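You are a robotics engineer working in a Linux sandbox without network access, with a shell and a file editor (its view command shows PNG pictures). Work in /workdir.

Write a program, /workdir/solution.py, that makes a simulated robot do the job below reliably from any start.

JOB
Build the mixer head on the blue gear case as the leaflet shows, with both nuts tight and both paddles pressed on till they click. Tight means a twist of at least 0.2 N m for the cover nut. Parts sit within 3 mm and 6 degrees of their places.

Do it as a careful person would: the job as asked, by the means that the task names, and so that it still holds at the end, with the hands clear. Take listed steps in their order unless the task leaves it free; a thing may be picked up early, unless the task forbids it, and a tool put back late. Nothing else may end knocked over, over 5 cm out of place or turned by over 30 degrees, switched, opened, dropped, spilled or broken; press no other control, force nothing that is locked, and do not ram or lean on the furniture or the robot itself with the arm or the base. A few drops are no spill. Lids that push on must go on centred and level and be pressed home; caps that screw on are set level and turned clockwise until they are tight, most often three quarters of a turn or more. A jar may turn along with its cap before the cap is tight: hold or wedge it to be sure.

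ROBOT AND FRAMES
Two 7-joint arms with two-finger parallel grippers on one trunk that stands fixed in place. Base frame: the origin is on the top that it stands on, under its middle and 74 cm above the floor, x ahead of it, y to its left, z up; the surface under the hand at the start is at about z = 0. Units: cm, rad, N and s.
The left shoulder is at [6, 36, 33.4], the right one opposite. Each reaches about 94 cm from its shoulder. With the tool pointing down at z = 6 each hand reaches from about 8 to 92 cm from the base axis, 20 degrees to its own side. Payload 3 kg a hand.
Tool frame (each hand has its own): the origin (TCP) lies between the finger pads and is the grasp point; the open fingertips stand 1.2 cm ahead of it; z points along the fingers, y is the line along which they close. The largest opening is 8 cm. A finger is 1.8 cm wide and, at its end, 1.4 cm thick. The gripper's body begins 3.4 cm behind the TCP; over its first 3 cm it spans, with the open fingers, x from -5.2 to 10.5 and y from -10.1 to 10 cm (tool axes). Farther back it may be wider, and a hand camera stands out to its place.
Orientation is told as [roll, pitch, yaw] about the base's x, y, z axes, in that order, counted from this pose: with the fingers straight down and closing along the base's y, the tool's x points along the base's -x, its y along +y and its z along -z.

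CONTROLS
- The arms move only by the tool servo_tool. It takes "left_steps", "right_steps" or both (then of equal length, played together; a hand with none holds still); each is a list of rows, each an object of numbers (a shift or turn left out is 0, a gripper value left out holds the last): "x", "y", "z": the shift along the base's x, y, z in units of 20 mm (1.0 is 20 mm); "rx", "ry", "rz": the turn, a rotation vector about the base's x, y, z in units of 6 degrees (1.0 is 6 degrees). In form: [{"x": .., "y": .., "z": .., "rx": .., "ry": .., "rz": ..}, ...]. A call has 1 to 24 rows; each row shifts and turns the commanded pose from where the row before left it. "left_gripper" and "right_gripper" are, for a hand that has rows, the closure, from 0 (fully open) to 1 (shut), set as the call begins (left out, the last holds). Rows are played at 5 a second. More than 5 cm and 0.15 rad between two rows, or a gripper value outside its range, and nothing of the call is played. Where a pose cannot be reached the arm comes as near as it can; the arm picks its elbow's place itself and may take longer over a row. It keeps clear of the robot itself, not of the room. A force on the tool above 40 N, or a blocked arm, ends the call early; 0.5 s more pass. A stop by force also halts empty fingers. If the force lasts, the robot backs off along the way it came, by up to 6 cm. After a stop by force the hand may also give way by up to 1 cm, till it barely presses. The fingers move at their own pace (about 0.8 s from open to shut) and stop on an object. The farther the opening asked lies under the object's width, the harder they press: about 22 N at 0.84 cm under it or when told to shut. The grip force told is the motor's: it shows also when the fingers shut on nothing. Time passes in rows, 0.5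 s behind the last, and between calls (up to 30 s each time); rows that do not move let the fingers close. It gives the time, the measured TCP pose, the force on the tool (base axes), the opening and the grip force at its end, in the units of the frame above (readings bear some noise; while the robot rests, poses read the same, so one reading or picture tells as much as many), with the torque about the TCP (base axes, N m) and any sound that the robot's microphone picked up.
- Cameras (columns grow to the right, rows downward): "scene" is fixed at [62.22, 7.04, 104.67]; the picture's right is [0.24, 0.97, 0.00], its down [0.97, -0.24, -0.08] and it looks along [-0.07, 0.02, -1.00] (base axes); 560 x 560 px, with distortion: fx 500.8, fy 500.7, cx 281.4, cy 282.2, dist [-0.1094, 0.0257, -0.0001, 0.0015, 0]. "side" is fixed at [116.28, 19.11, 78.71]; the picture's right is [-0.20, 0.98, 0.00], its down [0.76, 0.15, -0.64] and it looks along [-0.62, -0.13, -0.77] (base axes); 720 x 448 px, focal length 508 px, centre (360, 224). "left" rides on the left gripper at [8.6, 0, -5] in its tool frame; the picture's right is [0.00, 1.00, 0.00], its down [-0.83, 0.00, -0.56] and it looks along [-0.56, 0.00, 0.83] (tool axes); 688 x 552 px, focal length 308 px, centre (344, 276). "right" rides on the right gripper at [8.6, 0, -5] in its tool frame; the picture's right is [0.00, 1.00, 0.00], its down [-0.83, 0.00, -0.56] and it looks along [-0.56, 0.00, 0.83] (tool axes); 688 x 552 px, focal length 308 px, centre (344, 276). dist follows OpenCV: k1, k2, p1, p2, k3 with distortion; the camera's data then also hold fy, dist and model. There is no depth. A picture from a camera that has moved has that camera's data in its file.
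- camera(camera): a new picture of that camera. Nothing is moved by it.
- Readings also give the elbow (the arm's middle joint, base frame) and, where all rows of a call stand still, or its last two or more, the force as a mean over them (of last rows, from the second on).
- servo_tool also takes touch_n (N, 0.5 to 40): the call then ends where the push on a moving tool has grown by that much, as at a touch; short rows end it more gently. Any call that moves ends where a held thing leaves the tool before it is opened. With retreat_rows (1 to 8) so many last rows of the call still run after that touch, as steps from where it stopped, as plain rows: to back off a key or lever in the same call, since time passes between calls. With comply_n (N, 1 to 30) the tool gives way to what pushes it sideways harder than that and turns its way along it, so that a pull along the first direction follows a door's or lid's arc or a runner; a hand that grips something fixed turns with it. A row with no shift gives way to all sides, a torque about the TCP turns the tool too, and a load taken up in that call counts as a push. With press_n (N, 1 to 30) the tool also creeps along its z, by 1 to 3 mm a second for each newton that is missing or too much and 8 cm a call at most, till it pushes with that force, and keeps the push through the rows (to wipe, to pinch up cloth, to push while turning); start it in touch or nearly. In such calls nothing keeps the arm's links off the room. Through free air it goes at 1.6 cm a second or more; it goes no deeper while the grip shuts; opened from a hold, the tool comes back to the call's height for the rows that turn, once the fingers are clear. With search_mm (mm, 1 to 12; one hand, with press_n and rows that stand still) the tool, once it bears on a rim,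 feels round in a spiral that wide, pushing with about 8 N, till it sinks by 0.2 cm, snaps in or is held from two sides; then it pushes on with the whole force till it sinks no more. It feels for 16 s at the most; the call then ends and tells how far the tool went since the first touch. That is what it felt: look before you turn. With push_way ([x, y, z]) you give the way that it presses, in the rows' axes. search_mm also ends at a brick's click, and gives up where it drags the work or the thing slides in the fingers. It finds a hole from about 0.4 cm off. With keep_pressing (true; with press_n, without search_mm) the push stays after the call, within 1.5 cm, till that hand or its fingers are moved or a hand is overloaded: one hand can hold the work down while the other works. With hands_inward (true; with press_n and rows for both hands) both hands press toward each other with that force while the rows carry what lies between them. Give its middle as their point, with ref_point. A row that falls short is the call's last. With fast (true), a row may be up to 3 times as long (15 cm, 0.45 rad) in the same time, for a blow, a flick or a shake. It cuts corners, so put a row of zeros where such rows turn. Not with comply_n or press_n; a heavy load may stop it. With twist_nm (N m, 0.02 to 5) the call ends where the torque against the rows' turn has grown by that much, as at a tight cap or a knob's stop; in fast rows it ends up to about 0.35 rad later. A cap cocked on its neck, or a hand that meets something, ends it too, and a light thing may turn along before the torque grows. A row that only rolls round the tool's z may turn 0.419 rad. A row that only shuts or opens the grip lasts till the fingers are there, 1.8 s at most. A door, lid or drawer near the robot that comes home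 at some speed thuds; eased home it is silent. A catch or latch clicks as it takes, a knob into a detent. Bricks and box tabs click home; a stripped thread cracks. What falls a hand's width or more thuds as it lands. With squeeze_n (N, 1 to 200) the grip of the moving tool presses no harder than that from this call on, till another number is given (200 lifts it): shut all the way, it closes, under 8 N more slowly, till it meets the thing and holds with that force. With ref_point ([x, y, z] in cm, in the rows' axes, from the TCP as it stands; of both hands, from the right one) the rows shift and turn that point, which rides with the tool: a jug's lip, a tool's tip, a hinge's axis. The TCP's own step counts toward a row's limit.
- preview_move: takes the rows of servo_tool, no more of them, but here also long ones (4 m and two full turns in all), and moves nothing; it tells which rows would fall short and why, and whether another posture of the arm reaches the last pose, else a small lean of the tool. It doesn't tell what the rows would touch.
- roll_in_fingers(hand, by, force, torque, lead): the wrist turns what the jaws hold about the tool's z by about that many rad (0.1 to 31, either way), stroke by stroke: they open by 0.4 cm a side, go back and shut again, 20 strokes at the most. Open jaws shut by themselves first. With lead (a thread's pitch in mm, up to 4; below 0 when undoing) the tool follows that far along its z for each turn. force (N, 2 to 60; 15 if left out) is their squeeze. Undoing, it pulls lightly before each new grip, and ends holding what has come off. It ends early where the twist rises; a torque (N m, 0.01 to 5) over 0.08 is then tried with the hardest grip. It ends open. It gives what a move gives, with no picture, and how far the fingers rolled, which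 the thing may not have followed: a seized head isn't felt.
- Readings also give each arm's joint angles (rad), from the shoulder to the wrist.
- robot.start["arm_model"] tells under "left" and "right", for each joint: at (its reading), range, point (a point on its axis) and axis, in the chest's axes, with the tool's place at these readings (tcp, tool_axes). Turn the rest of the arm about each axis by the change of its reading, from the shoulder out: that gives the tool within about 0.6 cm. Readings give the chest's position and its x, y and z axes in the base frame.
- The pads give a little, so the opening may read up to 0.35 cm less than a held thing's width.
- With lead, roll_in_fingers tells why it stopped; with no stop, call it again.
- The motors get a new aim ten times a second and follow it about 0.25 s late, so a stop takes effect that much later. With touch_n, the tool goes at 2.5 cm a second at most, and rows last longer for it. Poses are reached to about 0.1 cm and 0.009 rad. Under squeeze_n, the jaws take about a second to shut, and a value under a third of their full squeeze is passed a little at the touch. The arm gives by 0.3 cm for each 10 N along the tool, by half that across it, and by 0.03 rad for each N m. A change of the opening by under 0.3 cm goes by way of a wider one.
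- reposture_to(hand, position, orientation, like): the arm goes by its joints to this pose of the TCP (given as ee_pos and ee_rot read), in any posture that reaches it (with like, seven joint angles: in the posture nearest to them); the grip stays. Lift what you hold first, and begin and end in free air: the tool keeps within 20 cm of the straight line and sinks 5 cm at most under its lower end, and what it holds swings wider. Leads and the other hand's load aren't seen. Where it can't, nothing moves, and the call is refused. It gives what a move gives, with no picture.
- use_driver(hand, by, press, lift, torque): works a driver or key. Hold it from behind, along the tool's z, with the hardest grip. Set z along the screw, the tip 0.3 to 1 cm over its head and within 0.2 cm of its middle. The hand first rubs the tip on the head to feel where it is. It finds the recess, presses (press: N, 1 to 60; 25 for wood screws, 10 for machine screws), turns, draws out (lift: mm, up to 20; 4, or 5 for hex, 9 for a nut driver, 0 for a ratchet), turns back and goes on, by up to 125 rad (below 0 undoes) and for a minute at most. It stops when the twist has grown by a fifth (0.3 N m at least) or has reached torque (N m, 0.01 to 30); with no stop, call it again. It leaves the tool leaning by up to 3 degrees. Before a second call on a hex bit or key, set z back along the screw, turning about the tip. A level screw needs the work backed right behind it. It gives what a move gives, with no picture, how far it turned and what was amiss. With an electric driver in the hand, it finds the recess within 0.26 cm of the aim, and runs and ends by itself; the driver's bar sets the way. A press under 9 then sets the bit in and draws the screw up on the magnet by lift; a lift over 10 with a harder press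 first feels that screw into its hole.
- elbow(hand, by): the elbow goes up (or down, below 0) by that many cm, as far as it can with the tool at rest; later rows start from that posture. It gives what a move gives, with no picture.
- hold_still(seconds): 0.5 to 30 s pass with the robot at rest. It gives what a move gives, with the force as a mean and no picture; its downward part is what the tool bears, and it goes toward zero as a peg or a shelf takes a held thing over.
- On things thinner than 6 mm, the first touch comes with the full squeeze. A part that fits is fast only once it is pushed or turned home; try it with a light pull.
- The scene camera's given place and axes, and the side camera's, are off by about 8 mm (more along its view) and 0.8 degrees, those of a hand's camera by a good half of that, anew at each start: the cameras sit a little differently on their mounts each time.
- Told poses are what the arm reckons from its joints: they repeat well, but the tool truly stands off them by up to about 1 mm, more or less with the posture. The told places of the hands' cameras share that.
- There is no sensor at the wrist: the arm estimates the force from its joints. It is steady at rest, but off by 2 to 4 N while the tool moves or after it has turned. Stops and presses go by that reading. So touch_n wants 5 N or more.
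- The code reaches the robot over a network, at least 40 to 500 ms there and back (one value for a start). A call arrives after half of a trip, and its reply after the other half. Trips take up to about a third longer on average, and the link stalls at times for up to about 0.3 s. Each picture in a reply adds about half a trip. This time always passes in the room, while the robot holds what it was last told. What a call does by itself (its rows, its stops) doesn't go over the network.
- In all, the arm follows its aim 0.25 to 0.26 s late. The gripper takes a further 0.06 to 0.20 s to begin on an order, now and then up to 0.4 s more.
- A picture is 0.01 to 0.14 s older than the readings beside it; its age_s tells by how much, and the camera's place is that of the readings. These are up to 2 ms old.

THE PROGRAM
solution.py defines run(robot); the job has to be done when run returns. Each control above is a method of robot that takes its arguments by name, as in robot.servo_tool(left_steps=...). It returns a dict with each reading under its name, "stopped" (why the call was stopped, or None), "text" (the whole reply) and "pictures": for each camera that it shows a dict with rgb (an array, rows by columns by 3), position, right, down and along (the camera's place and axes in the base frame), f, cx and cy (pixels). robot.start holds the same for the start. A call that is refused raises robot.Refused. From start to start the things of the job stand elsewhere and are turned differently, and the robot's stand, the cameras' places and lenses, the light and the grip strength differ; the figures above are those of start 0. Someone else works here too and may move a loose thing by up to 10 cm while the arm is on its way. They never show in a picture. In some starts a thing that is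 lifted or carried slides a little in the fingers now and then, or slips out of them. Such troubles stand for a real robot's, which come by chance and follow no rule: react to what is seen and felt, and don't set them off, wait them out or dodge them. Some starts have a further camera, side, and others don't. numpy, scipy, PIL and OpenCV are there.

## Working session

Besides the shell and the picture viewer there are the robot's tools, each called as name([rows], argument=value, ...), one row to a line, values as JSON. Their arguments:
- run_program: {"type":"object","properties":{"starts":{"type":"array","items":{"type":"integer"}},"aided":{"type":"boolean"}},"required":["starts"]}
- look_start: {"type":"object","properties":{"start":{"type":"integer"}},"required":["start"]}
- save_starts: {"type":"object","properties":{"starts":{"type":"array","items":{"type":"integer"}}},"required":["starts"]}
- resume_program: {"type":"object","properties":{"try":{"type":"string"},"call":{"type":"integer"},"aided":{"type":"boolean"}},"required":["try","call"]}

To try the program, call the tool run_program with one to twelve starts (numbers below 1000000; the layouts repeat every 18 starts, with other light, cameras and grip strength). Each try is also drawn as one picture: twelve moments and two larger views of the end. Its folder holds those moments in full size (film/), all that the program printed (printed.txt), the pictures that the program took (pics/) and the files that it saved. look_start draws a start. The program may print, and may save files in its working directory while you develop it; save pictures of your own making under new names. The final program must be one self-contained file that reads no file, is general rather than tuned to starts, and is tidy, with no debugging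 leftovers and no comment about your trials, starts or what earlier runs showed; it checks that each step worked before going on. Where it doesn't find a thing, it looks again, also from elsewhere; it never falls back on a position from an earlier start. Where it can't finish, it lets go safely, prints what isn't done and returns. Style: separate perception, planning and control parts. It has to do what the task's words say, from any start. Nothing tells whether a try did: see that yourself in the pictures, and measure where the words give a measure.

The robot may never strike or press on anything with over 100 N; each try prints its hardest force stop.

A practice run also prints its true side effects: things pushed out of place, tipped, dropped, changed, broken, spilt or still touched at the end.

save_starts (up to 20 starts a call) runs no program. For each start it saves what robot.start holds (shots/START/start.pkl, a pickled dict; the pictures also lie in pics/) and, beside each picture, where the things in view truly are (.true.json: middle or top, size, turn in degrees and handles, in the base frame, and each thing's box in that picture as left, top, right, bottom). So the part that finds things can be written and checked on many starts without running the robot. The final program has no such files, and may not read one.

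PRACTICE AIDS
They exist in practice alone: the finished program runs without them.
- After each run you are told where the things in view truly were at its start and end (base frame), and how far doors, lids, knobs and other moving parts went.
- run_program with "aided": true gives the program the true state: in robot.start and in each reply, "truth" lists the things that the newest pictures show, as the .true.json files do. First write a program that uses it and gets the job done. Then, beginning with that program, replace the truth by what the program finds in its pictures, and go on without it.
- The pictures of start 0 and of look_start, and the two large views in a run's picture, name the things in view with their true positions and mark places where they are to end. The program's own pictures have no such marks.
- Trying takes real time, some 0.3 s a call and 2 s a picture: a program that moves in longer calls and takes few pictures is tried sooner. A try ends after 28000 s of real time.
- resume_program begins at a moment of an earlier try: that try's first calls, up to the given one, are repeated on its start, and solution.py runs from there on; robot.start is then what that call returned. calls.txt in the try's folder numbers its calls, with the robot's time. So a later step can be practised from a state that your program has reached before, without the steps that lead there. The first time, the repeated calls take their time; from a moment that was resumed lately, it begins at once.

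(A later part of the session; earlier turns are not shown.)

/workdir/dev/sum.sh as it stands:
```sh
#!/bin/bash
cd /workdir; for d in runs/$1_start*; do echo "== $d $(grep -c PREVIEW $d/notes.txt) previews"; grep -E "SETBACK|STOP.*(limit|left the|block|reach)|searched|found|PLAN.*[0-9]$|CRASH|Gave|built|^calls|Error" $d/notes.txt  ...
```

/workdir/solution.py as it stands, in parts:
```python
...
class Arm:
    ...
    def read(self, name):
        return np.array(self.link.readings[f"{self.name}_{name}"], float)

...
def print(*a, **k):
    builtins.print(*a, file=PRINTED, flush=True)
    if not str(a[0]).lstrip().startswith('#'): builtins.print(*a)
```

```bash
cd /workdir; bash dev/sum.sh 033 | cut -c1-150 | grep -v "PLAN.* 0.0$"
```

```text
== runs/033_start108 0 previews
#91 158s found 14 missing []
The mixer head is built.
calls 455 clock 902.5 real 1232 in calls 1098 cpu 74 MB 515
== runs/033_start109 0 previews
#88 134s found 14 missing []
   #197 STOP stopped in row 11 (left hand): the held thing left the tool
#197 368s SETBACK the left arm didn't get through (stopped in row 11 (left hand): the held thing left the tool
#211 386s searched [52.17 -2.08  9.63] missing [] [64.35 -0.38  1.38] 1.8
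#234 431s PLAN planet gear [64.35 -0.38  1.38] left yaw -3.13 lean -0.35 cost 7.0 1.8
   #249 STOP stopped in row 8 (left hand): the held thing left the tool
#249 481s SETBACK the left arm didn't get through (stopped in row 8 (left hand): the held thing left the tool
#260 498s searched [61.68 -1.31  7.4 ] missing [] [65.18 -0.47  1.38] 1.8
#260 498s PLAN planet gear [65.18 -0.47  1.38] left yaw -3.09 lean -0.35 cost 6.2 1.8
#350 696s SETBACK the cover nut has slid in the fingers
   #526 STOP stopped in row 9 (left hand): the held thing left the tool
#526 1040s SETBACK the left arm didn't get through (stopped in row 9 (left hand): the held thing left the tool
#538 1057s searched [18.01  6.85  8.43] missing [] [14.34  9.88  0.45] 0.0
   #631 STOP stopped in row 22 (right hand): the held thing left the tool
#631 1227s SETBACK the right arm didn't get through (stopped in row 22 (right hand): the held thing left the tool
#651 1249s searched [43.75 -3.07 11.84] missing [] [36.12 -3.72  3.61] 0.0
The mixer head is built.
calls 694 clock 1322.1 real 2021 in calls 1475 cpu 429 MB 561
== runs/033_start110 0 previews
#83 131s found 14 missing []
The mixer head is built.
calls 549 clock 1003.9 real 1369 in calls 1217 cpu 97 MB 431
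== runs/033_start111 72 previews
#89 120s found 14 missing []
#186 315s SETBACK the planet gear has slid in the fingers
   #226 STOP stopped in row 8 (right hand): the held thing left the tool
#226 388s SETBACK the right arm didn't get through (stopped in row 8 (right hand): the held thing left the tool
#237 402s searched [27.52 -4.08 11.64] missing [] [23.93 -8.7   1.38] 1.8
#237 402s PLAN planet gear [23.93 -8.7   1.38] left yaw -2.13 lean 0.52 cost 13.9 1.8
#268 440s SETBACK the left arm finds no way to [ 23. -10.  10.]
#268 440s PLAN planet gear [23.93 -8.7   1.38] left yaw -2.13 lean 0.61 cost 21.6 1.8
#295 462s SETBACK the left arm finds no way to [23. -9. 10.]
#295 462s PLAN planet gear [23.93 -8.7   1.38] left yaw -2.13 lean 0.52 cost 28.8 1.8
#322 484s SETBACK the left arm finds no way to [ 23. -10.  10.]
#322 484s PLAN planet gear [23.93 -8.7   1.38] right yaw 2.16 lean 0.17 cost 32.5 1.8
#340 533s PLAN planet gear [25.52  2.6   1.38] right yaw 0.52 lean 0.00 cost 8.7 1.8
#394 648s PLAN mixing paddle [ 56.63 -27.75   1.2 ] right yaw 1.04 lean 0.09 cost 31.4 1.61
   #422 STOP stopped in row 11 (right hand): the held thing left the tool
#422 705s SETBACK the right arm didn't get through (stopped in row 11 (right hand): the held thing left the tool
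#433 720s searched [ 51.16 -18.11  10.56] missing [] [ 58.48 -21.06   1.12] 0.0
#640 1093s SETBACK the shaft seal has slid in the fingers
#684 1158s PLAN mixing paddle [ 33.52 -33.4    0.86] right yaw -4.19 lean -0.35 cost 6.0 1.73
   #719 STOP stopped in row 7 (left hand): the held thing left the tool
#719 1229s SETBACK the left arm didn't get through (stopped in row 7 (left hand): the held thing left the tool
#730 1242s searched [ 39.01 -23.97   8.  ] missing [] [ 37.68 -32.4    3.61] 0.0
The mixer head is built.
calls 752 clock 1275.4 real 1802 in calls 1466 cpu 261 MB 693
== runs/033_start112 0 previews
#85 124s found 14 missing []
The mixer head is built.
calls 546 clock 952.8 real 1573 in calls 1147 cpu 306 MB 395
== runs/033_start113 0 previews
#84 134s found 14 missing []
   #345 STOP stopped in row 7 (left hand): the held thing left the tool
#345 654s SETBACK the left arm didn't get through (stopped in row 7 (left hand): the held thing left the tool
#356 671s searched [43.89 -6.76  7.31] missing [] [43.03 -9.35  0.9 ] 0.0
The mixer head is built.
calls 536 clock 1018.3 real 1424 in calls 1261 cpu 96 MB 408
== runs/033_start114 0 previews
#89 162s found 14 missing []
The mixer head is built.
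calls 493 clock 1011.6 real 1281 in calls 1151 cpu 85 MB 510
== runs/033_start116 3 previews
#82 136s found 14 missing []
#481 942s PLAN mixing paddle [65.92 -4.    0.87] left yaw -0.62 lean -0.17 cost 29.2 1.73
#497 995s PLAN mixing paddle [61.    2.1   0.88] left yaw -1.57 lean -0.35 cost 7.1 1.73
The mixer head is built.
calls 535 clock 1085.4 real 1445 in calls 1244 cpu 140 MB 653
```

```bash
cd /workdir && cat src/00_head.py; sed -n 80,263p src/10_geometry.py; cat src/50_chain.py; grep -n "^# [A-Z]" src/*.py
```

```text
"""Builds the mixer head on the blue gear case, in the order of the leaflet.

The file has five parts: geometry and part models, perception, planning, control, and the job itself.
Lengths are in cm, angles in rad, forces in N. A pose is a 4 x 4 matrix in the base frame unless said otherwise.
"""
import itertools
from contextlib import suppress
from dataclasses import dataclass, field, replace
from functools import cached_property, lru_cache

import cv2
import numpy as np
from scipy.optimize import least_squares
from scipy.spatial import cKDTree
from scipy.spatial.transform import Rotation



def either_way(limit, step):
    return np.arange(-round(limit / step), round(limit / step) + 1) * step


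def along_line(a, b, spacing):
    count = max(1, int(norm(b - a) / spacing + 0.5))
    return a + np.outer((np.arange(count) + 0.5) / count, b - a)


class Section:
    """A flat figure, bounded by closed loops, kept as a map of the distance from it (below zero inside)."""
    MARGIN = 1.0

    def __init__(self, loops):
        corners = np.vstack(loops)
        self.low, self.high = corners.min(0) - self.MARGIN, corners.max(0) + self.MARGIN
        self.cell = max(0.02, max(self.high - self.low) / 800)
        mask = np.zeros(((self.high - self.low) / self.cell + 2).astype(int)[::-1], np.uint8)
        cv2.fillPoly(mask, [np.round((loop - self.low) / self.cell).astype(np.int32) for loop in loops], 1)
        outside, inside = (cv2.distanceTransform(m, cv2.DIST_L2, 5) for m in (1 - mask, mask))
        self.map = self.cell * (outside - inside)

    def look_up(self, u, v):
        column = np.clip((u - self.low[0]) / self.cell + 0.5, 0, self.map.shape[1] - 1).astype(np.int32)
        row = np.clip((v - self.low[1]) / self.cell + 0.5, 0, self.map.shape[0] - 1).astype(np.int32)
        return self.map[row, column]

    def contains(self, u, v):
        return self.look_up(u, v) < -1.5 * self.cell

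    def distance(self, u, v):
        beyond = np.hypot(u - np.clip(u, self.low[0], self.high[0]), v - np.clip(v, self.low[1], self.high[1]))
        within = self.look_up(u, v)
        return np.where(beyond > 0, np.hypot(within, beyond), within)


class Lathe:
    """A closed (radius, height) profile, swept about an upright axis through `at`."""

    def __init__(self, profile, at=(0, 0)):
        self.profile = np.array(profile, float)
        self.at = np.array([*at, 0.0])
        radius, heights = self.profile[:, 0].max(), self.profile[:, 1]
        self.box = self.at + np.array([[-radius, -radius, heights.min()], [radius, radius, heights.max()]])

    @cached_property
    def section(self):
        return Section([self.profile - np.outer(self.profile[:, 0] == 0, (0.1, 0))])

    def radii(self, points):
        return np.hypot(points[..., 0] - self.at[0], points[..., 1] - self.at[1])

    def contains(self, points):
        return self.section.contains(self.radii(points), points[..., 2])

    def distance(self, points):
        return self.section.distance(self.radii(points), points[..., 2])

    def edges(self, eye, spacing):
        """Yields points and tangents of the circles at the profile's corners and of the outline seen from the eye."""
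        for (r, z), (r_next, z_next) in zip(self.profile, np.roll(self.profile, -1, 0)):
            if r == 0:
                continue
            angles = np.linspace(0, TURN, max(8, int(TURN * r / spacing)), endpoint=False)
            yield self.at + r * heading(angles) + z * Z, heading(angles + TURN / 4)
            if r_next == 0 or abs(z_next - z) < max(0.1, spacing / 2):
                continue
            x, y, height = eye - self.at
            cosine = (r + (r_next - r) * (height - z) / (z_next - z)) / max(np.hypot(x, y), 1e-6)
            for side in (-1, 1) if abs(cosine) < 1 else ():
                out = heading(np.arctan2(y, x) + side * np.arccos(cosine))
                a, b = self.at + r * out + z * Z, self.at + r_next * out + z_next * Z
                yield along_line(a, b, spacing), unit(b - a)


class Prism:
    """A flat figure drawn out between two levels. The columns of `axes` are its two axes and its normal."""

    def __init__(self, loops, low, high, axes=np.eye(3)):
        self.loops = [np.array(loop, float) for loop in loops]
        self.low, self.high, self.axes = low, high, np.array(axes, float)
        corners = np.vstack(self.loops)
        self.box = np.sort(np.array([[*corners.min(0), low], [*corners.max(0), high]]) @ self.axes.T, 0)

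    @cached_property
    def section(self):
        return Section(self.loops)

    def contains(self, points):
        u, v, level = np.moveaxis(points @ self.axes, -1, 0)
        return (level > self.low + 0.02) & (level < self.high - 0.02) & self.section.contains(u, v)

    def distance(self, points):
        u, v, level = np.moveaxis(points @ self.axes, -1, 0)
        aside, above = self.section.distance(u, v), np.maximum(self.low - level, level - self.high)
        return np.where((aside > 0) & (above > 0), np.hypot(aside, above), np.maximum(aside, above))

    def edges(self, eye, spacing):
        """Yields points and tangents of both end faces, of the sharp corners and of the outline seen from the eye."""
        for loop in self.loops:
            sides = np.roll(loop, -1, 0) - loop
            ways, ends = unit(sides), np.cumsum(norm(sides))
            steps = along_line(np.zeros(1), ends[-1:], spacing)[:, 0]
            side = np.searchsorted(ends, steps)
            flat = loop[side] + sides[side] - ways[side] * (ends[side] - steps)[:, None]
            for level in (self.low, self.high):
                yield flat @ self.axes.T[:2] + level * self.axes[:, 2], ways[side] @ self.axes.T[:2]
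            sight = (eye @ self.axes)[:2] - loop
            facing = ways[:, 0] * sight[:, 1] > ways[:, 1] * sight[:, 0]
            sharp = np.sum(ways * np.roll(ways, 1, 0), 1) < 0.3
            levels = along_line(self.low * self.axes[:, 2], self.high * self.axes[:, 2], spacing)
            corners = loop[sharp | (facing != np.roll(facing, 1))] @ self.axes.T[:2]
            yield (corners[:, None] + levels).reshape(-1, 3), self.axes[:, 2]


class Shape:
    """A rigid thing, made up of lathed and drawn-out solids."""

    def __init__(self, *solids):
        self.solids = solids
        self.box = np.array([np.min([s.box[0] for s in solids], 0), np.max([s.box[1] for s in solids], 0)])
        self.middle = self.box.mean(0)
        self.height = self.box[1, 2]
        self.span = norm(self.box[1] - self.middle)

    @cached_property
    def skin(self):
        """Points spread over the shape's edges and sides."""
        points = np.vstack([self.edges(100 * eye, 0.5)[0] for eye in (X, Y)])
        return points[np.unique(np.round(points / (0.25 + self.span / 10) * (1, 1, 3)), axis=0, return_index=True)[1]]

    @cached_property
    def flesh(self):
        """Points spread through the shape's inside."""
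        points = np.random.default_rng(0).uniform(*self.box, (3000, 3))
        return points[self.contains(points)][:150]

    def contains(self, points):
        return np.any([solid.contains(points) for solid in self.solids], 0)

    def distance(self, points):
        return np.min([solid.distance(points) for solid in self.solids], 0)

    def edges(self, eye, spacing):
        pieces = [piece for solid in self.solids for piece in solid.edges(eye, spacing)]
        return np.vstack([p for p, _ in pieces]), np.vstack([np.broadcast_to(t, p.shape) for p, t in pieces])

    def hides(self, points, eye):
        """For each point, whether this shape lies between it and the eye."""
        hidden = np.zeros(len(points), bool)
        rays = unit(eye - points) + 1e-9
        for solid in self.solids:
            crossings = (solid.box[:, None] - points) / rays
            enter = np.maximum(crossings.min(0).max(1), 0.05)
            leave = np.minimum(crossings.max(0).min(1), norm(eye - points))
            hit = np.flatnonzero((leave > enter) & ~hidden)
            if len(hit):
                lengths = leave[hit] - enter[hit]
                steps = np.linspace(0.03, 1, int(np.clip(lengths.max() / 0.12, 6, 40))) ** 1.5
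                depths = enter[hit, None] + lengths[:, None] * steps
                hidden[hit] = solid.contains(points[hit, None] + depths[..., None] * rays[hit, None]).any(1)
        return hidden

    def visible_edges(self, eye, spacing):
        points, tangents = self.edges(eye, spacing)
        seen = ~self.hides(points, eye)
        return points[seen], tangents[seen]


def rectangle(x0, y0, x1, y1, rounding=0.0):
    centres = [(x1 - rounding, y1 - rounding), (x0 + rounding, y1 - rounding),
               (x0 + rounding, y0 + rounding), (x1 - rounding, y0 + rounding)]
    arc = np.linspace(0, TURN / 4, 5 if rounding else 1)
    return np.vstack([centre + rounding * heading(arc + i * TURN / 4)[:, :2] for i, centre in enumerate(centres)])


def toothed(count, flank):
    """The outline of a gear with a tooth on its x axis. The flank lists (radius, half width) from root to tip."""
    flank = np.array(flank)
    tooth = np.vstack([flank * (1, -1), flank[::-1]])
    return np.vstack([tooth @ rotation(i * TURN / count * Z)[:2, :2].T for i in range(count)])



# ======================================================================================================================
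# Planning
# ======================================================================================================================

TOOL_DOWN = np.diag([-1.0, 1.0, -1.0])


def tool_pose(place):
    """The tool's pose at a place (x, y, z, lean about x, lean about y, yaw)."""
    place = np.asarray(place, float)
    return make_pose(place[..., :3], rotation(place[..., 3:] * (1, 1, 0)) @ rotation(place[..., 3:] * Z) @ TOOL_DOWN)


class Chain:
    """The kinematics of one arm. Every method takes a stack of postures or poses."""

    def __init__(self, model, chest):
        self.rest, self.limits = np.array(model["at"]), np.array(model["range"]).T
        self.limits[0, 5] = -0.1      # farther past the straight wrist, the arm may flip over
        self.points = apply(chest, model["point"])
        self.axes = unit(model["axis"]) @ chest[:3, :3].T
        self.tool = chest @ make_pose(model["tcp"], Rotation.from_matrix(np.array(model["tool_axes"]).T).as_matrix())
        self.crosses = np.array([np.cross(np.eye(3), axis) for axis in self.axes])
        self.shoulder = self.points[0]
        self.side = np.sign(self.shoulder[1])
        to_middle = (self.limits[:, 6].mean() - self.rest[6]) * np.sign(self.axes[6, 2])
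        self.middle_yaw = yaw_of(self.tool[:3, :3] @ TOOL_DOWN) - self.bearing(self.tool[:3, 3]) + to_middle
        self.links, self.balls = self.fill_links()

    def fill_links(self):
        """Balls that fill the upper arm, elbow, forearm and wrist at rest, and the joint that carries each."""
        shoulder, _, top, elbow, wrist, _, _ = self.points
        back = self.axes[4] * np.sign(self.axes[4] @ (elbow - wrist))
        inward = -self.side * self.axes[5]
        filling = [(2, shoulder + t * unit(top - shoulder), 6.5) for t in (22, 28)]
        filling += [(2, elbow + t * self.axes[3], 6.5) for t in (-6, 0, 6)]
        filling += [(4, wrist + t * back + s * inward, radius) for t, s, radius in (
            (34, 0, 6.2), (28, 0, 6.2), (22, 1, 6), (16, 6, 4.5), (11, 8.5, 4), (6, 8.5, 4.6),
            (0, 8, 5.5), (0, 4, 5.5), (0, -0.5, 5.5))]
        return np.array([f[0] for f in filling]), np.array([[*f[1], f[2]] for f in filling])

    def bearing(self, points):
        return np.arctan2(points[..., 1] - self.shoulder[1], points[..., 0] - self.shoulder[0])

    def swing(self, places):
        """How far the tool is turned from where the last joint is in the middle of its range."""
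        return places[..., 5] - self.bearing(places) - self.middle_yaw

    def place_of(self, poses):
        """Undoes tool_pose, with the yaw counted as the last joint has to turn."""
        axes = poses[..., :3, :3] @ TOOL_DOWN
        lean = unit(np.cross(Z, axes[..., 2])) * np.arccos(np.clip(axes[..., 2:, 2], -1, 1))
        level = rotation(-lean) @ axes
        middle = self.bearing(poses[..., :3, 3]) + self.middle_yaw
        lean[..., 2] = middle + wrap(np.arctan2(level[..., 1, 0], level[..., 0, 0]) - middle)
        return np.concatenate([poses[..., :3, 3], lean], -1)

    def motions(self, postures):
        """How each link has moved from rest."""
        angles = (postures - self.rest)[..., None, None]
        turns = np.eye(3) + np.sin(angles) * self.crosses + (1 - np.cos(angles)) * (self.crosses @ self.crosses)
        motions = make_pose(self.points - (turns @ self.points[..., None])[..., 0], turns)
        for joint in range(1, 7):
            motions[..., joint, :, :] = motions[..., joint - 1, :, :] @ motions[..., joint, :, :]
        return motions

    def link_centres(self, postures):
        motions = self.motions(postures)[..., self.links, :3, :]
        return (motions[..., :3] @ self.balls[:, :3, None])[..., 0] + motions[..., 3]

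    def step(self, postures, goals):
        """The postures that bring the tool nearer to the goals with the least change, and how far off it was."""
        motions = self.motions(postures)
        tools = motions[:, -1] @ self.tool
        axes = (motions[..., :3, :3] @ self.axes[..., None])[..., 0]
        points = (motions[..., :3, :3] @ self.points[..., None])[..., 0] + motions[..., :3, 3]
        slopes = np.concatenate([np.cross(axes, tools[:, None, :3, 3] - points), 30 * axes], -1)
        errors = np.hstack([goals[:, :3, 3] - tools[:, :3, 3],
                            30 * rotation_vector(goals[:, :3, :3] @ tools[:, :3, :3].transpose(0, 2, 1))])
        change = (slopes @ np.linalg.solve(slopes.transpose(0, 2, 1) @ slopes + np.eye(6), errors[..., None]))[..., 0]
        return np.clip(postures + change, self.limits[0] + 0.03, self.limits[1] - 0.03), norm(errors)

    def follow(self, postures, paths):
        """The postures along each path of tool poses, and whether the arm keeps to it."""
        postures = np.broadcast_to(postures, (len(paths), 7))
        passed, kept = [], np.ones(len(paths), bool)
        for goals in paths.transpose(1, 0, 2, 3):
            for _ in range(4):
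                postures, off = self.step(postures, goals)
            kept &= off < 0.1
            passed.append(postures)
        return np.stack(passed, 1), kept
src/10_geometry.py:3:# Geometry
src/20_models.py:3:# Models of the parts and of the robot. A part's origin is the middle of its foot; its z axis points up when it is fitted.
src/30_edges.py:3:# Perception
src/50_chain.py:4:# Planning
src/70_control.py:4:# Control
src/80_bench.py:4:# The job
```

```bash
cd /workdir && cat > fin.sh <<'EOF'
#!/bin/bash
# the final build: no notes, no hook
cat /workdir/src/*.py | grep -vE '^\s*note\(' > ${1:-/workdir/solution.py}
EOF
chmod +x fin.sh; ./fin.sh /tmp/final.py; wc -l /tmp/final.py; grep -vE '^\s*note\(' src/*.py | awk -F: '{f=$1; sub(/^[^:]*:/,""); if (length($0)>120) print substr(f,5,2) ":" $0}'; cat > dev/unused.py <<'EOF'
import ast,sys,collections,re
s=open('/tmp/final.py').read(); t=ast.parse(s)
words=collections.Counter(re.findall(r'\w+',re.sub(r'""".*?"""','',s,flags=re.S)))
for n in ast.walk(t):
    names=[]
    if isinstance(n,(ast.FunctionDef,ast.ClassDef)): names=[n.name]
    if isinstance(n,(ast.Import,ast.ImportFrom)): names=[a.asname or a.name for a in n.names]
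    if isinstance(n,ast.Name) and isinstance(n.ctx,ast.Store): names=[n.id]
    if isinstance(n,ast.Attribute) and isinstance(n.ctx,ast.Store): names=[n.attr]
    for x in names:
        if words[x]<2: print('once',x,n.lineno)
    if isinstance(n,ast.FunctionDef):
        st={m.id for m in ast.walk(n) if isinstance(m,ast.Name) and isinstance(m.ctx,ast.Store)}|{a.arg for a in n.args.args}
        ld={m.id for m in ast.walk(n) if isinstance(m,ast.Name) and isinstance(m.ctx,ast.Load)}
        if st-ld-{'_'}: print('unused in',n.name,st-ld-{'_'})
EOF
python dev/unused.py
```

```text
2286 /tmp/final.py
20:# Models of the parts and of the robot. A part's origin is the middle of its foot; its z axis points up when it is fitted.
20:    balls(1.3, (-4.1,), (-0.6, 0.6), (-5.9, -7.6)), balls(2.3, (9.2,), (0,), (-6.7,)), balls(1.3, (4, 6.3), (0,), (-8.7,)),
25:    use: str = "fit"                # to "fit" a part, to "move" it, to "right" a fallen one or to "fetch" that out anyhow
25:               grips=(Grip(0.58, 5.7, ACROSS), Grip(4.58, 4.3, ALONG, use="move"), Grip(0.58, 5.7, ASKEW, askew=2, use="move"),
30:        return np.round(np.arctan2(normals[..., 1], normals[..., 0]) / np.pi * self.DIRECTIONS).astype(int) % self.DIRECTIONS
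30:                cv2.circle(mask, self.to_pixels(centre).astype(int).tolist(), int(radius * self.focal[0] / centre[2]), 1, -1)
40:        patterns = [self.drawing(kind.shape, upright(0, 0, 0, yaw), -side * self.CELL / 2, (side, side), 0.5) for yaw in yaws]
40:        """The best fit at the point among parts that are "upright", "at rest" on a level surface or "propped" anyhow."""
40:                turns = grid(np.arange(0, TURN, 0.2), spins) if lying else grid(np.arange(0, kind.period + 0.01, 0.1), [0])
40:        explained = np.max([self.drawing(thing.shape, thing.pose, self.corner, self.map.shape, 1.5) for thing in self.known], 0)
40:                    offer(score - 0.05 * (stance == "propped"), part, self.BEYOND_DOUBT if stance == "upright" else self.SURE)
45:             grid(either_way(0.2 * bool(kind.period or lying), 0.1), either_way(loose, 0.05), either_way(2 * loose, 0.1))]
45:        pose, _ = search(load.shape, view.tool @ make_pose(axes=rotation(turns)) @ load.pose, shifts, [view], 0.8 * step)
45:        pose = refine(load.shape, pose, [view], [0.3, 0.1, 0.3, 0.03, 0.1, 0.08 * bool(load.kind.period)], frame=view.tool)
45:        edges, before = (len(view.outline(load.shape, inverse(view.pose) @ at).points) for at in (pose, view.tool @ load.pose))
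45:        fits.append((inverse(view.tool) @ pose, support(load.shape, pose, [view]) * min(1, edges / (0.95 * before + 1))))
55:    costs = 6 * np.mean(np.maximum(0, 1.5 - beside[:, radii < 1]) ** 2, 1) + np.maximum(0, 2.5 - room[:, radii >= 1].min(1)) ** 2
60:    return np.any([thing.hides(apply(part.pose, part.shape.flesh[:30]), apply(tool, CAMERA)) for thing in things], 0).mean()
60:                costs[left] = np.maximum(costs[left], awkwardness(chain, raised(places, share * rises)[left], filling, things))
60:    costs = np.max([awkwardness(chain, raised(places, load.kind.short + rise), filling, things) for rise in (0.4, 1.5)], 0)
60:    poses = [Grasp(grip, yaw, lean).pose_on(part) for grip in grips for yaw in grasp_yaws(part, grip, 8) for lean in leans]
60:            level_line, tilts = load.pose[1], sorted([*np.arange(0, np.pi, 0.15), *self.kind.tumbles], key=self.drawback)
60:            if self.drawback(tilt) < np.concatenate(costs).min() and room_for_balls(tools[0], filling, []).min() > -0.05:
70:        return {f"{self.name}_steps": [dict(zip(("x", "y", "z", "rx", "ry", "rz"), (s / units).tolist())) for s in steps]}
80:        for distance, turn, angle in ((27, 0, 0.45), (16, -2.3, 0.5), (14, -0.8, 0.55), (20, 0.8, 0.3), (15, 2.3, 0.55)):
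80:        points[norm(points[:, :2] - self.case.pose[:2, 3]) < 6.5, 2] = levels_near(self.case.middle, self.things()).min()
85:        plans = [plan for plan in self.grasps(part, [0.0]) if plan.grasp.grip.use == "fit" and plan.cost < 6] if stands(part) else []
85:                arm.travel(raised(place, heights[np.argmax(np.minimum.accumulate(room[::-1])[::-1] > 1)]), things, [place])
85:                              for ends in (poses, make_pose(drag) @ poses)) + (arm is not bench.working) for arm in bench.able])
85:            self.poke(part, drags[np.argmax(room.mean((0, 2)) + room.min((0, 2)) + self.dice.normal(0, 0.05, len(drags)))])
90:        return free_swing(arm.chain, arm.read("joint angles"), arm.place, swing, HAND_BALLS, self.bench.things(self.nut))
90:        return self.arm.play([moved(self.arm.aim, -sink * share * Z, -angle * share * Z) for share in shares], **options)
90:        burdens = [other for other in self.loose() if any(other is not part and rests_on(other, part) for part in parts)]
90:            arm.wriggle(min(radii[0], before / 3), 0.05 / (1 + arm.load.grip.offset), 0.3 + arm.aim[2, 3] - arm.pose[2, 3])
once field 8
once run 2273
once on_level 573
unused in aim_at {'self'}
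unused in close_in {'self'}
unused in take {'before', 'score'}
unused in grip_anew {'score'}
```

```bash
cd /workdir && ls && wc -l src/* && cat fin.sh mk.sh && ./fin.sh /tmp/final.py && python dev/unused.py
```

```text
__pycache__
dev
ds.py
fin.sh
mk.sh
mont.py
pics
runs
shots
solution.py
src
src_draft1
src_draft2
src_draft3
src_draft4
start0
truth.py
v
    16 src/00_head.py
   263 src/10_geometry.py
   114 src/20_models.py
    85 src/25_kinds.py
   200 src/30_edges.py
   109 src/35_search.py
   175 src/40_finder.py
    70 src/45_track.py
    94 src/50_chain.py
   154 src/55_routes.py
   197 src/60_grasps.py
   182 src/70_control.py
   160 src/80_bench.py
   239 src/85_handling.py
   243 src/90_assembly.py
  2301 total
#!/bin/bash
# the final build: no notes, no hook
cat /workdir/src/*.py | grep -vE '^\s*note\(' > ${1:-/workdir/solution.py}
#!/bin/bash
cd /workdir && cat src/*.py "$@" dev/hook.py > solution.py && python3 -m py_compile solution.py && wc -l solution.py
once field 8
once run 2273
once on_level 573
unused in aim_at {'self'}
unused in close_in {'self'}
unused in take {'before', 'score'}
unused in grip_anew {'score'}
```

```bash
cd /workdir && cat src/00_head.py src/10_geometry.py src/20_models.py src/25_kinds.py
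```

```text
"""Builds the mixer head on the blue gear case, in the order of the leaflet.

The file has five parts: geometry and part models, perception, planning, control, and the job itself.
Lengths are in cm, angles in rad, forces in N. A pose is a 4 x 4 matrix in the base frame unless said otherwise.
"""
import itertools
from contextlib import suppress
from dataclasses import dataclass, field, replace
from functools import cached_property, lru_cache

import cv2
import numpy as np
from scipy.optimize import least_squares
from scipy.spatial import cKDTree
from scipy.spatial.transform import Rotation


# ======================================================================================================================
# Geometry
# ======================================================================================================================

X, Y, Z = np.eye(3)
TURN = 2 * np.pi


def norm(v):
    return np.sqrt(np.einsum("...i,...i", v, v))


def unit(v):
    v = np.asarray(v, float)
    return v / np.maximum(norm(v), 1e-12)[..., None]


def wrap(angle, period=TURN):
    return (angle + period / 2) % period - period / 2


def rotation(vector):
    vector = np.asarray(vector, float)
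    if vector.ndim == 1:
        return cv2.Rodrigues(vector)[0]
    return Rotation.from_rotvec(vector.reshape(-1, 3)).as_matrix().reshape(*vector.shape, 3)


def rotation_vector(matrix):
    return Rotation.from_matrix(matrix[..., :3, :3]).as_rotvec()


def make_pose(position=(0, 0, 0), axes=np.eye(3)):
    pose = np.zeros(np.broadcast_shapes(np.shape(position)[:-1], np.shape(axes)[:-2]) + (4, 4))
    pose[..., :3, :3], pose[..., :3, 3], pose[..., 3, 3] = axes, position, 1
    return pose


def upright(x, y, z=0.0, yaw=0.0):
    return make_pose((x, y, z), rotation(yaw * Z))


def inverse(pose):
    return make_pose(-pose[:3, :3].T @ pose[:3, 3], pose[:3, :3].T)


def apply(pose, points):
    """Points as the pose places them; with a stack of poses, one set of points for each."""
    origin = pose[:3, 3] if pose.ndim == 2 else pose[..., None, :3, 3]
    return np.asarray(points, float) @ np.swapaxes(pose[..., :3, :3], -1, -2) + origin


def moved(pose, shift=(0, 0, 0), turn=(0, 0, 0), about=None):
    """The pose turned about a point (its own origin if none is given) and then shifted."""
    about = pose[:3, 3] if about is None else np.asarray(about, float)
    turning = rotation(turn)
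    return make_pose(about + turning @ (pose[:3, 3] - about) + shift, turning @ pose[:3, :3])


def difference(start, end):
    """The shift and the rotation vector that lead from one pose to the other."""
    return end[:3, 3] - start[:3, 3], rotation_vector(end[:3, :3] @ start[:3, :3].T)


def yaw_of(pose):
    return np.arctan2(pose[1, 0], pose[0, 0])


def tilt_of(pose):
    return np.arccos(np.clip(pose[2, 2], -1, 1))


def heading(angle):
    return np.stack([np.cos(angle), np.sin(angle), np.zeros_like(angle)], -1)


def grid(*axes):
    return np.stack(np.meshgrid(*axes, indexing="ij"), -1).reshape(-1, len(axes))


def either_way(limit, step):
    return np.arange(-round(limit / step), round(limit / step) + 1) * step


def along_line(a, b, spacing):
    count = max(1, int(norm(b - a) / spacing + 0.5))
    return a + np.outer((np.arange(count) + 0.5) / count, b - a)


class Section:
    """A flat figure, bounded by closed loops, kept as a map of the distance from it (below zero inside)."""
    MARGIN = 1.0

    def __init__(self, loops):
        corners = np.vstack(loops)
        self.low, self.high = corners.min(0) - self.MARGIN, corners.max(0) + self.MARGIN
        self.cell = max(0.02, max(self.high - self.low) / 800)
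        mask = np.zeros(((self.high - self.low) / self.cell + 2).astype(int)[::-1], np.uint8)
        cv2.fillPoly(mask, [np.round((loop - self.low) / self.cell).astype(np.int32) for loop in loops], 1)
        outside, inside = (cv2.distanceTransform(m, cv2.DIST_L2, 5) for m in (1 - mask, mask))
        self.map = self.cell * (outside - inside)

    def look_up(self, u, v):
        column = np.clip((u - self.low[0]) / self.cell + 0.5, 0, self.map.shape[1] - 1).astype(np.int32)
        row = np.clip((v - self.low[1]) / self.cell + 0.5, 0, self.map.shape[0] - 1).astype(np.int32)
        return self.map[row, column]

    def contains(self, u, v):
        return self.look_up(u, v) < -1.5 * self.cell

    def distance(self, u, v):
        beyond = np.hypot(u - np.clip(u, self.low[0], self.high[0]), v - np.clip(v, self.low[1], self.high[1]))
        within = self.look_up(u, v)
        return np.where(beyond > 0, np.hypot(within, beyond), within)


class Lathe:
    """A closed (radius, height) profile, swept about an upright axis through `at`."""

    def __init__(self, profile, at=(0, 0)):
        self.profile = np.array(profile, float)
        self.at = np.array([*at, 0.0])
        radius, heights = self.profile[:, 0].max(), self.profile[:, 1]
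        self.box = self.at + np.array([[-radius, -radius, heights.min()], [radius, radius, heights.max()]])

    @cached_property
    def section(self):
        return Section([self.profile - np.outer(self.profile[:, 0] == 0, (0.1, 0))])

    def radii(self, points):
        return np.hypot(points[..., 0] - self.at[0], points[..., 1] - self.at[1])

    def contains(self, points):
        return self.section.contains(self.radii(points), points[..., 2])

    def distance(self, points):
        return self.section.distance(self.radii(points), points[..., 2])

    def edges(self, eye, spacing):
        """Yields points and tangents of the circles at the profile's corners and of the outline seen from the eye."""
        for (r, z), (r_next, z_next) in zip(self.profile, np.roll(self.profile, -1, 0)):
            if r == 0:
                continue
            angles = np.linspace(0, TURN, max(8, int(TURN * r / spacing)), endpoint=False)
            yield self.at + r * heading(angles) + z * Z, heading(angles + TURN / 4)
            if r_next == 0 or abs(z_next - z) < max(0.1, spacing / 2):
                continue
            x, y, height = eye - self.at
            cosine = (r + (r_next - r) * (height - z) / (z_next - z)) / max(np.hypot(x, y), 1e-6)
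            for side in (-1, 1) if abs(cosine) < 1 else ():
                out = heading(np.arctan2(y, x) + side * np.arccos(cosine))
                a, b = self.at + r * out + z * Z, self.at + r_next * out + z_next * Z
                yield along_line(a, b, spacing), unit(b - a)


class Prism:
    """A flat figure drawn out between two levels. The columns of `axes` are its two axes and its normal."""

    def __init__(self, loops, low, high, axes=np.eye(3)):
        self.loops = [np.array(loop, float) for loop in loops]
        self.low, self.high, self.axes = low, high, np.array(axes, float)
        corners = np.vstack(self.loops)
        self.box = np.sort(np.array([[*corners.min(0), low], [*corners.max(0), high]]) @ self.axes.T, 0)

    @cached_property
    def section(self):
        return Section(self.loops)

    def contains(self, points):
        u, v, level = np.moveaxis(points @ self.axes, -1, 0)
        return (level > self.low + 0.02) & (level < self.high - 0.02) & self.section.contains(u, v)

    def distance(self, points):
        u, v, level = np.moveaxis(points @ self.axes, -1, 0)
        aside, above = self.section.distance(u, v), np.maximum(self.low - level, level - self.high)
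        return np.where((aside > 0) & (above > 0), np.hypot(aside, above), np.maximum(aside, above))

    def edges(self, eye, spacing):
        """Yields points and tangents of both end faces, of the sharp corners and of the outline seen from the eye."""
        for loop in self.loops:
            sides = np.roll(loop, -1, 0) - loop
            ways, ends = unit(sides), np.cumsum(norm(sides))
            steps = along_line(np.zeros(1), ends[-1:], spacing)[:, 0]
            side = np.searchsorted(ends, steps)
            flat = loop[side] + sides[side] - ways[side] * (ends[side] - steps)[:, None]
            for level in (self.low, self.high):
                yield flat @ self.axes.T[:2] + level * self.axes[:, 2], ways[side] @ self.axes.T[:2]
            sight = (eye @ self.axes)[:2] - loop
            facing = ways[:, 0] * sight[:, 1] > ways[:, 1] * sight[:, 0]
            sharp = np.sum(ways * np.roll(ways, 1, 0), 1) < 0.3
            levels = along_line(self.low * self.axes[:, 2], self.high * self.axes[:, 2], spacing)
            corners = loop[sharp | (facing != np.roll(facing, 1))] @ self.axes.T[:2]
            yield (corners[:, None] + levels).reshape(-1, 3), self.axes[:, 2]


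class Shape:
    """A rigid thing, made up of lathed and drawn-out solids."""

    def __init__(self, *solids):
        self.solids = solids
        self.box = np.array([np.min([s.box[0] for s in solids], 0), np.max([s.box[1] for s in solids], 0)])
        self.middle = self.box.mean(0)
        self.height = self.box[1, 2]
        self.span = norm(self.box[1] - self.middle)

    @cached_property
    def skin(self):
        """Points spread over the shape's edges and sides."""
        points = np.vstack([self.edges(100 * eye, 0.5)[0] for eye in (X, Y)])
        return points[np.unique(np.round(points / (0.25 + self.span / 10) * (1, 1, 3)), axis=0, return_index=True)[1]]

    @cached_property
    def flesh(self):
        """Points spread through the shape's inside."""
        points = np.random.default_rng(0).uniform(*self.box, (3000, 3))
        return points[self.contains(points)][:150]

    def contains(self, points):
        return np.any([solid.contains(points) for solid in self.solids], 0)

    def distance(self, points):
        return np.min([solid.distance(points) for solid in self.solids], 0)

    def edges(self, eye, spacing):
        pieces = [piece for solid in self.solids for piece in solid.edges(eye, spacing)]
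        return np.vstack([p for p, _ in pieces]), np.vstack([np.broadcast_to(t, p.shape) for p, t in pieces])

    def hides(self, points, eye):
        """For each point, whether this shape lies between it and the eye."""
        hidden = np.zeros(len(points), bool)
        rays = unit(eye - points) + 1e-9
        for solid in self.solids:
            crossings = (solid.box[:, None] - points) / rays
            enter = np.maximum(crossings.min(0).max(1), 0.05)
            leave = np.minimum(crossings.max(0).min(1), norm(eye - points))
            hit = np.flatnonzero((leave > enter) & ~hidden)
            if len(hit):
                lengths = leave[hit] - enter[hit]
                steps = np.linspace(0.03, 1, int(np.clip(lengths.max() / 0.12, 6, 40))) ** 1.5
                depths = enter[hit, None] + lengths[:, None] * steps
                hidden[hit] = solid.contains(points[hit, None] + depths[..., None] * rays[hit, None]).any(1)
        return hidden

    def visible_edges(self, eye, spacing):
        points, tangents = self.edges(eye, spacing)
        seen = ~self.hides(points, eye)
        return points[seen], tangents[seen]


def rectangle(x0, y0, x1, y1, rounding=0.0):
    centres = [(x1 - rounding, y1 - rounding), (x0 + rounding, y1 - rounding),
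               (x0 + rounding, y0 + rounding), (x1 - rounding, y0 + rounding)]
    arc = np.linspace(0, TURN / 4, 5 if rounding else 1)
    return np.vstack([centre + rounding * heading(arc + i * TURN / 4)[:, :2] for i, centre in enumerate(centres)])


def toothed(count, flank):
    """The outline of a gear with a tooth on its x axis. The flank lists (radius, half width) from root to tip."""
    flank = np.array(flank)
    tooth = np.vstack([flank * (1, -1), flank[::-1]])
    return np.vstack([tooth @ rotation(i * TURN / count * Z)[:2, :2].T for i in range(count)])


# ======================================================================================================================
# Models of the parts and of the robot. A part's origin is the middle of its foot; its z axis points up when it is fitted.
# ======================================================================================================================

TEETH = 16
PITCH = 0.125
PINS = [(3.2, 0.0), (-3.2, 0.0)]
STUDS = [(0.0, 4.4), (0.0, -4.4)]


def disc(x, y, radius):
    return np.array([x, y]) + radius * heading(np.linspace(0, TURN, 96, endpoint=False))[:, :2]


def post(radius, low, high, chamfer=0.0, at=(0, 0)):
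    shoulder = [(radius, high - chamfer)] if chamfer else []
    return Lathe([(0, low), (radius, low), *shoulder, (radius - chamfer, high), (0, high)], at)


def tube(inner, outer, low, high):
    return Lathe([(inner, low), (outer, low), (outer, high), (inner, high)])


def block(x0, x1, y0, y1, z0, z1):
    return Prism([rectangle(x0, y0, x1, y1)], z0, z1)


def gear_wheel(height):
    return Prism([toothed(TEETH, [(1.36, 0.146), (1.58, 0.138), (1.76, 0.042)])], 0, height)


CASE = Shape(
    Lathe([(0, 2), (6.58, 2), (6.58, 4.2), (5.92, 4.2), (5.89, 5), (5.5, 5), (5.5, 4.2), (5.5, 3), (0, 3)]),
    *[post(0.4, 3, 4.4, 0.08, at) for at in PINS], *[post(0.4, 3, 6.8, 0.1, at) for at in STUDS],
    block(-0.41, 0.41, -0.41, 0.41, 3.28, 4.88), post(1.09, 3, 3.28))
PLATE = Shape(block(-7.97, 7.97, -7.46, 7.46, 0, 0.76),
              *[post(0.63, 0.76, 1.36, at=at) for at in itertools.product((-6.8, 6.8), (-6.3, 6.3))])
PLATED_CASE = Shape(*CASE.solids, *PLATE.solids)
HOLDER = Shape(block(-3, 3, -6.5, 6.5, 0, 1.2), *[post(0.75, 1.2, 2.4, at=(0, y)) for y in (-3.5, 3.5)])
BUSH = Shape(Lathe([(0.43, 0), (1.07, 0), (1.07, 0.32), (0.68, 0.32), (0.68, 1.51), (0.43, 1.51)]))
SUN = Shape(gear_wheel(1.25), post(0.9, 1.25, 3.7, 0.15))
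PLANET = Shape(gear_wheel(1.3), post(1.1, 1.3, 1.54), post(0.8, 1.54, 5.5, 0.15))
RING = Shape(Lathe([(5.98, 0), (6.59, 0), (6.59, 0.79), (6.13, 0.79), (5.98, 0.65)]))
COVER = Shape(
    Prism([disc(0, 0, 6.58), disc(0, 0, 0.96), *[disc(*at, 1.0) for at in PINS], *[disc(*at, 0.6) for at in STUDS]],
          0, 0.84),
    *[Lathe([(0.86, 0.1), (1.05, 0.1), (1.0, 0.84), (0.86, 0.69)], at) for at in PINS],
    *[Lathe([(0.46, 0.1), (0.65, 0.1), (0.6, 0.84), (0.46, 0.69)], at) for at in STUDS], tube(0.96, 1.38, 0.84, 2.24))
NUT = Shape(tube(0.44, 1.17, 0.64, 1.8), tube(0.44, 0.85, 0, 0.64))
SEAL = Shape(Lathe([(0.82, 0.15), (0.95, 0), (1.15, 0), (1.25, 0.12), (1.25, 0.9), (0.82, 0.88)]))
PADDLE = Shape(post(1.13, 0, 2.24, 0.11),
               Prism([rectangle(-2.29, 2.24, 2.29, 7.22, 0.53), rectangle(-1.6, 2.87, 1.6, 6.46, 0.38)], -0.29, 0.29,
                     np.column_stack([X, Z, Y])))

BOARD = Shape(Prism([[(-9.65, 0), (5.75, 26.5), (5.9, 26.4), (-9.45, 0)]], -21, 21, np.column_stack([Y, Z, X])))
LEAFLET = Shape(Prism([[(-9.65, 0), (5.8, 26.6), (9.65, 0)]], -21, 21, np.column_stack([Y, Z, X])))

TRUNK = Shape(post(5.1, 0, 5.5), post(3.7, 5.5, 8.3), block(-13, 7, -3, 3, 8.3, 10.6), post(2.0, 10.6, 70, at=(-1, 0)))
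ARM_STAND = Shape(Lathe([(0, 0), (7.6, 0), (6.2, 14), (6.2, 20), (11, 26), (11, 38), (0, 41)]),
                  Prism([[(4, 6.5), (0, 9.5), (-15.5, 7), (-15.5, -7), (0, -9.5), (4, -6.5)]], 0, 2),
                  block(-13, 0, -6.8, 6.8, 0, 14))
FINGER_TIP = 1.2
FINGER_HALF_WIDTH = 0.9
FULL_OPENING = 8.0
CAMERA = np.array([8.6, 0, -5])


def balls(radius, xs, ys, zs):
    return grid(xs, ys, zs, [radius])


def finger_balls(opening):
    """Balls (x, y, z, radius in the tool frame) that fill both fingers."""
    finger = np.vstack([balls(0.35, (-0.6, 0, 0.6), (0.35, 1.1), (0.85, 0.3, -0.3, -0.9)),
                        balls(0.6, (-0.4, 0.4), (0.6, 1.4), (-1.5,)), balls(0.7, (-0.4, 0.4), (0.7, 1.9), (-2.2, -3))])
    finger[:, 1] += opening / 2
    return np.vstack([finger, finger * (1, -1, 1, 1)])


HAND_BALLS = np.vstack([
    balls(1.3, (-1.1, 0, 1.1), np.linspace(-9, 9, 15), (-4.6,)), balls(2.9, (0,), np.linspace(-7.5, 7.5, 7), (-8,)),
    balls(1.3, (-4.1,), (-0.6, 0.6), (-5.9, -7.6)), balls(2.3, (9.2,), (0,), (-6.7,)), balls(1.3, (4, 6.3), (0,), (-8.7,)),
    balls(3.0, (0,), (6,), (-13.5,)), balls(4.7, (0,), (0,), (-14, -17.5, -21, -25))])


@lru_cache
def fingers(opening):
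    """Both fingers as a shape in the tool frame."""
    side = np.array([(0, 1.15), (1.5, 1.15), (1.6, -0.8), (2.7, -2.2), (2.7, -4.5), (0, -4.5)]) + (opening / 2, 0)
    return Shape(*[Prism([side * (sign, 1)], -0.95, 0.95, np.column_stack([Y, Z, X])) for sign in (1, -1)])


@dataclass(eq=False)
class Thing:
    """A shape at a pose. The arms keep `berth` more distance from it than from other things."""
    shape: Shape
    pose: np.ndarray
    berth: float = 0.0

    @property
    def middle(self):
        return apply(self.pose, self.shape.middle)

    def distance(self, points):
        return self.shape.distance(apply(inverse(self.pose), points))

    def hides(self, points, eye):
        rays, offset = unit(points - eye), self.middle - eye
        hidden = offset @ offset - (rays @ offset) ** 2 < self.shape.span ** 2
        if hidden.any():
            to_shape = inverse(self.pose)
            hidden[hidden] = self.shape.hides(apply(to_shape, points[hidden]), apply(to_shape, eye))
        return hidden


@dataclass(frozen=True)
class Grip:
    """A way to hold a part. The fingers close level, `width` apart, about a point `offset` from the part's axis."""
    width: float
    tip: float                      # height of the fingertips over the part's foot
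    spins: tuple = ()               # turns of the closing line from the part's y axis; any, if none is listed
    offset: float = 0.0
    askew: float = 0.0              # the opening needed on top, if the part first has to turn flat between the fingers
    use: str = "fit"                # to "fit" a part, to "move" it, to "right" a fallen one or to "fetch" that out anyhow

    def suits(self, opening):
        return -0.4 < opening - self.width < 0.25 + self.askew * (self.use == "fetch")


@dataclass(frozen=True, eq=False)
class Kind:
    """A sort of part: how it looks, how it is held and where on the case it belongs."""
    name: str
    shape: Shape
    hues: tuple                     # how much red and blue outweigh green, against the table's grey
    lightness: tuple = (-3, 3)      # its range, as a logarithm against the table's
    period: float = 0.0             # the turn after which it looks the same again; 0 if it is round
    tumbles: tuple = ()             # tilts at which it can come to rest, other than upright
    teeter: float = 0.1             # the tilt from which it surely tips back onto its foot
    grips: tuple = ()
    seats: tuple = ()
    short: float = 0.0              # how far above its seat the hand can bring it straight down
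    entry: float = 0.0              # how far above its seat it first meets what it goes on


@dataclass(eq=False)
class Part(Thing):
    """One part. While a hand holds it by `grip`, its pose is told in the tool frame."""
    kind: Kind = None
    grip: Grip = None
    fitted: bool = False


def seats(places, height, yaw=0.0):
    return tuple(upright(*place, height, yaw) for place in places)


TOOTH = TURN / TEETH
MIDDLE = [(0.0, 0.0)]
ACROSS, ALONG = (0, np.pi), (TURN / 4, -TURN / 4)
ASKEW = tuple(side + turn for side in ACROSS for turn in (-0.6, -0.3, 0.3, 0.6))


def rescue_grips(width, tips, narrowest, widest):
    return *[Grip(width, tip, use="right") for tip in tips], Grip(narrowest, 0, askew=widest - narrowest, use="fetch")


BUSHES = Kind("bronze bush", BUSH, (0.42, -0.68), tumbles=(1.89, np.pi), teeter=0.65,
              grips=(Grip(1.36, 0.56), *rescue_grips(2.12, (-0.3, -0.75, -1.2), 1.36, 2.3)),
              seats=seats(PINS, 3.0), entry=1.4)
SUN_GEAR = Kind("sun gear", SUN, (0.03, 0.04), (-3, -0.7), TOOTH, tumbles=(1.93,), teeter=0.65,
                grips=(Grip(1.8, 1.5), Grip(1.8, 2.5, use="move"), *rescue_grips(3.48, (-0.3,), 1.8, 4.4)),
                seats=seats(MIDDLE, 3.3), entry=1.6)
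PLANETS = Kind("planet gear", PLANET, (0.04, 0), (-0.8, 3), TOOTH, tumbles=(1.8,), teeter=0.5,
               grips=(Grip(1.6, 2.2), Grip(1.6, 3.6), *rescue_grips(3.48, (-0.3,), 1.6, 6.0)),
               seats=seats(PINS, 3.3, TOOTH / 2), entry=1.25)
SEALING_RING = Kind("sealing ring", RING, (0.08, -0.05), teeter=0.2,
                    grips=(Grip(0.6, 0.28, offset=6.285),), seats=seats(MIDDLE, 4.2), entry=0.8, short=0.68)
GEAR_COVER = Kind("gear cover", COVER, (0.06, 0), period=np.pi, teeter=0.2,
                  grips=(Grip(2.8, 1.0),), seats=seats(MIDDLE, 5.0), entry=3.8)
NUTS = Kind("cover nut", NUT, (0.24, -0.77), tumbles=(TURN / 4, np.pi), teeter=0.5,
            grips=(Grip(2.3, 0.7), *rescue_grips(2.3, (0.2, -0.4), 1.8, 2.8)),
            seats=seats(STUDS, 5.84), entry=0.96, short=0.7)
SEALS = Kind("shaft seal", SEAL, (0.6, -0.19), tumbles=(TURN / 4,), teeter=0.8,
             grips=(Grip(2.45, 0.15), *rescue_grips(2.45, (-0.45, -1.0), 0.9, 2.6)),
             seats=seats(PINS, 5.84), entry=2.96)
PADDLES = Kind("mixing paddle", PADDLE, (0.03, -0.05), period=np.pi, tumbles=(1.73,),
               grips=(Grip(0.58, 5.7, ACROSS), Grip(4.58, 4.3, ALONG, use="move"), Grip(0.58, 5.7, ASKEW, askew=2, use="move"),
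                      Grip(2.26, 0.0, use="move"), *rescue_grips(0, (), 0.58, 7.3)),
               seats=seats(PINS, 7.2, TOOTH / 2), entry=1.6)
PADDLE_HOLDER = Kind("paddle holder", HOLDER, (-0.3, -0.18), period=np.pi)
STEPS = (BUSHES, SUN_GEAR, PLANETS, SEALING_RING, GEAR_COVER, NUTS, SEALS, PADDLES)


def resting(shape, point, tilt, yaw, spin=0.0):
    """The pose of the shape with its middle over the point and its lowest edge level with it."""
    axes = rotation(yaw * Z) @ rotation(tilt * X) @ rotation(spin * Z)
    return make_pose(point - axes @ shape.middle * (1, 1, 0) - (shape.skin @ axes[2]).min() * Z, axes)
```

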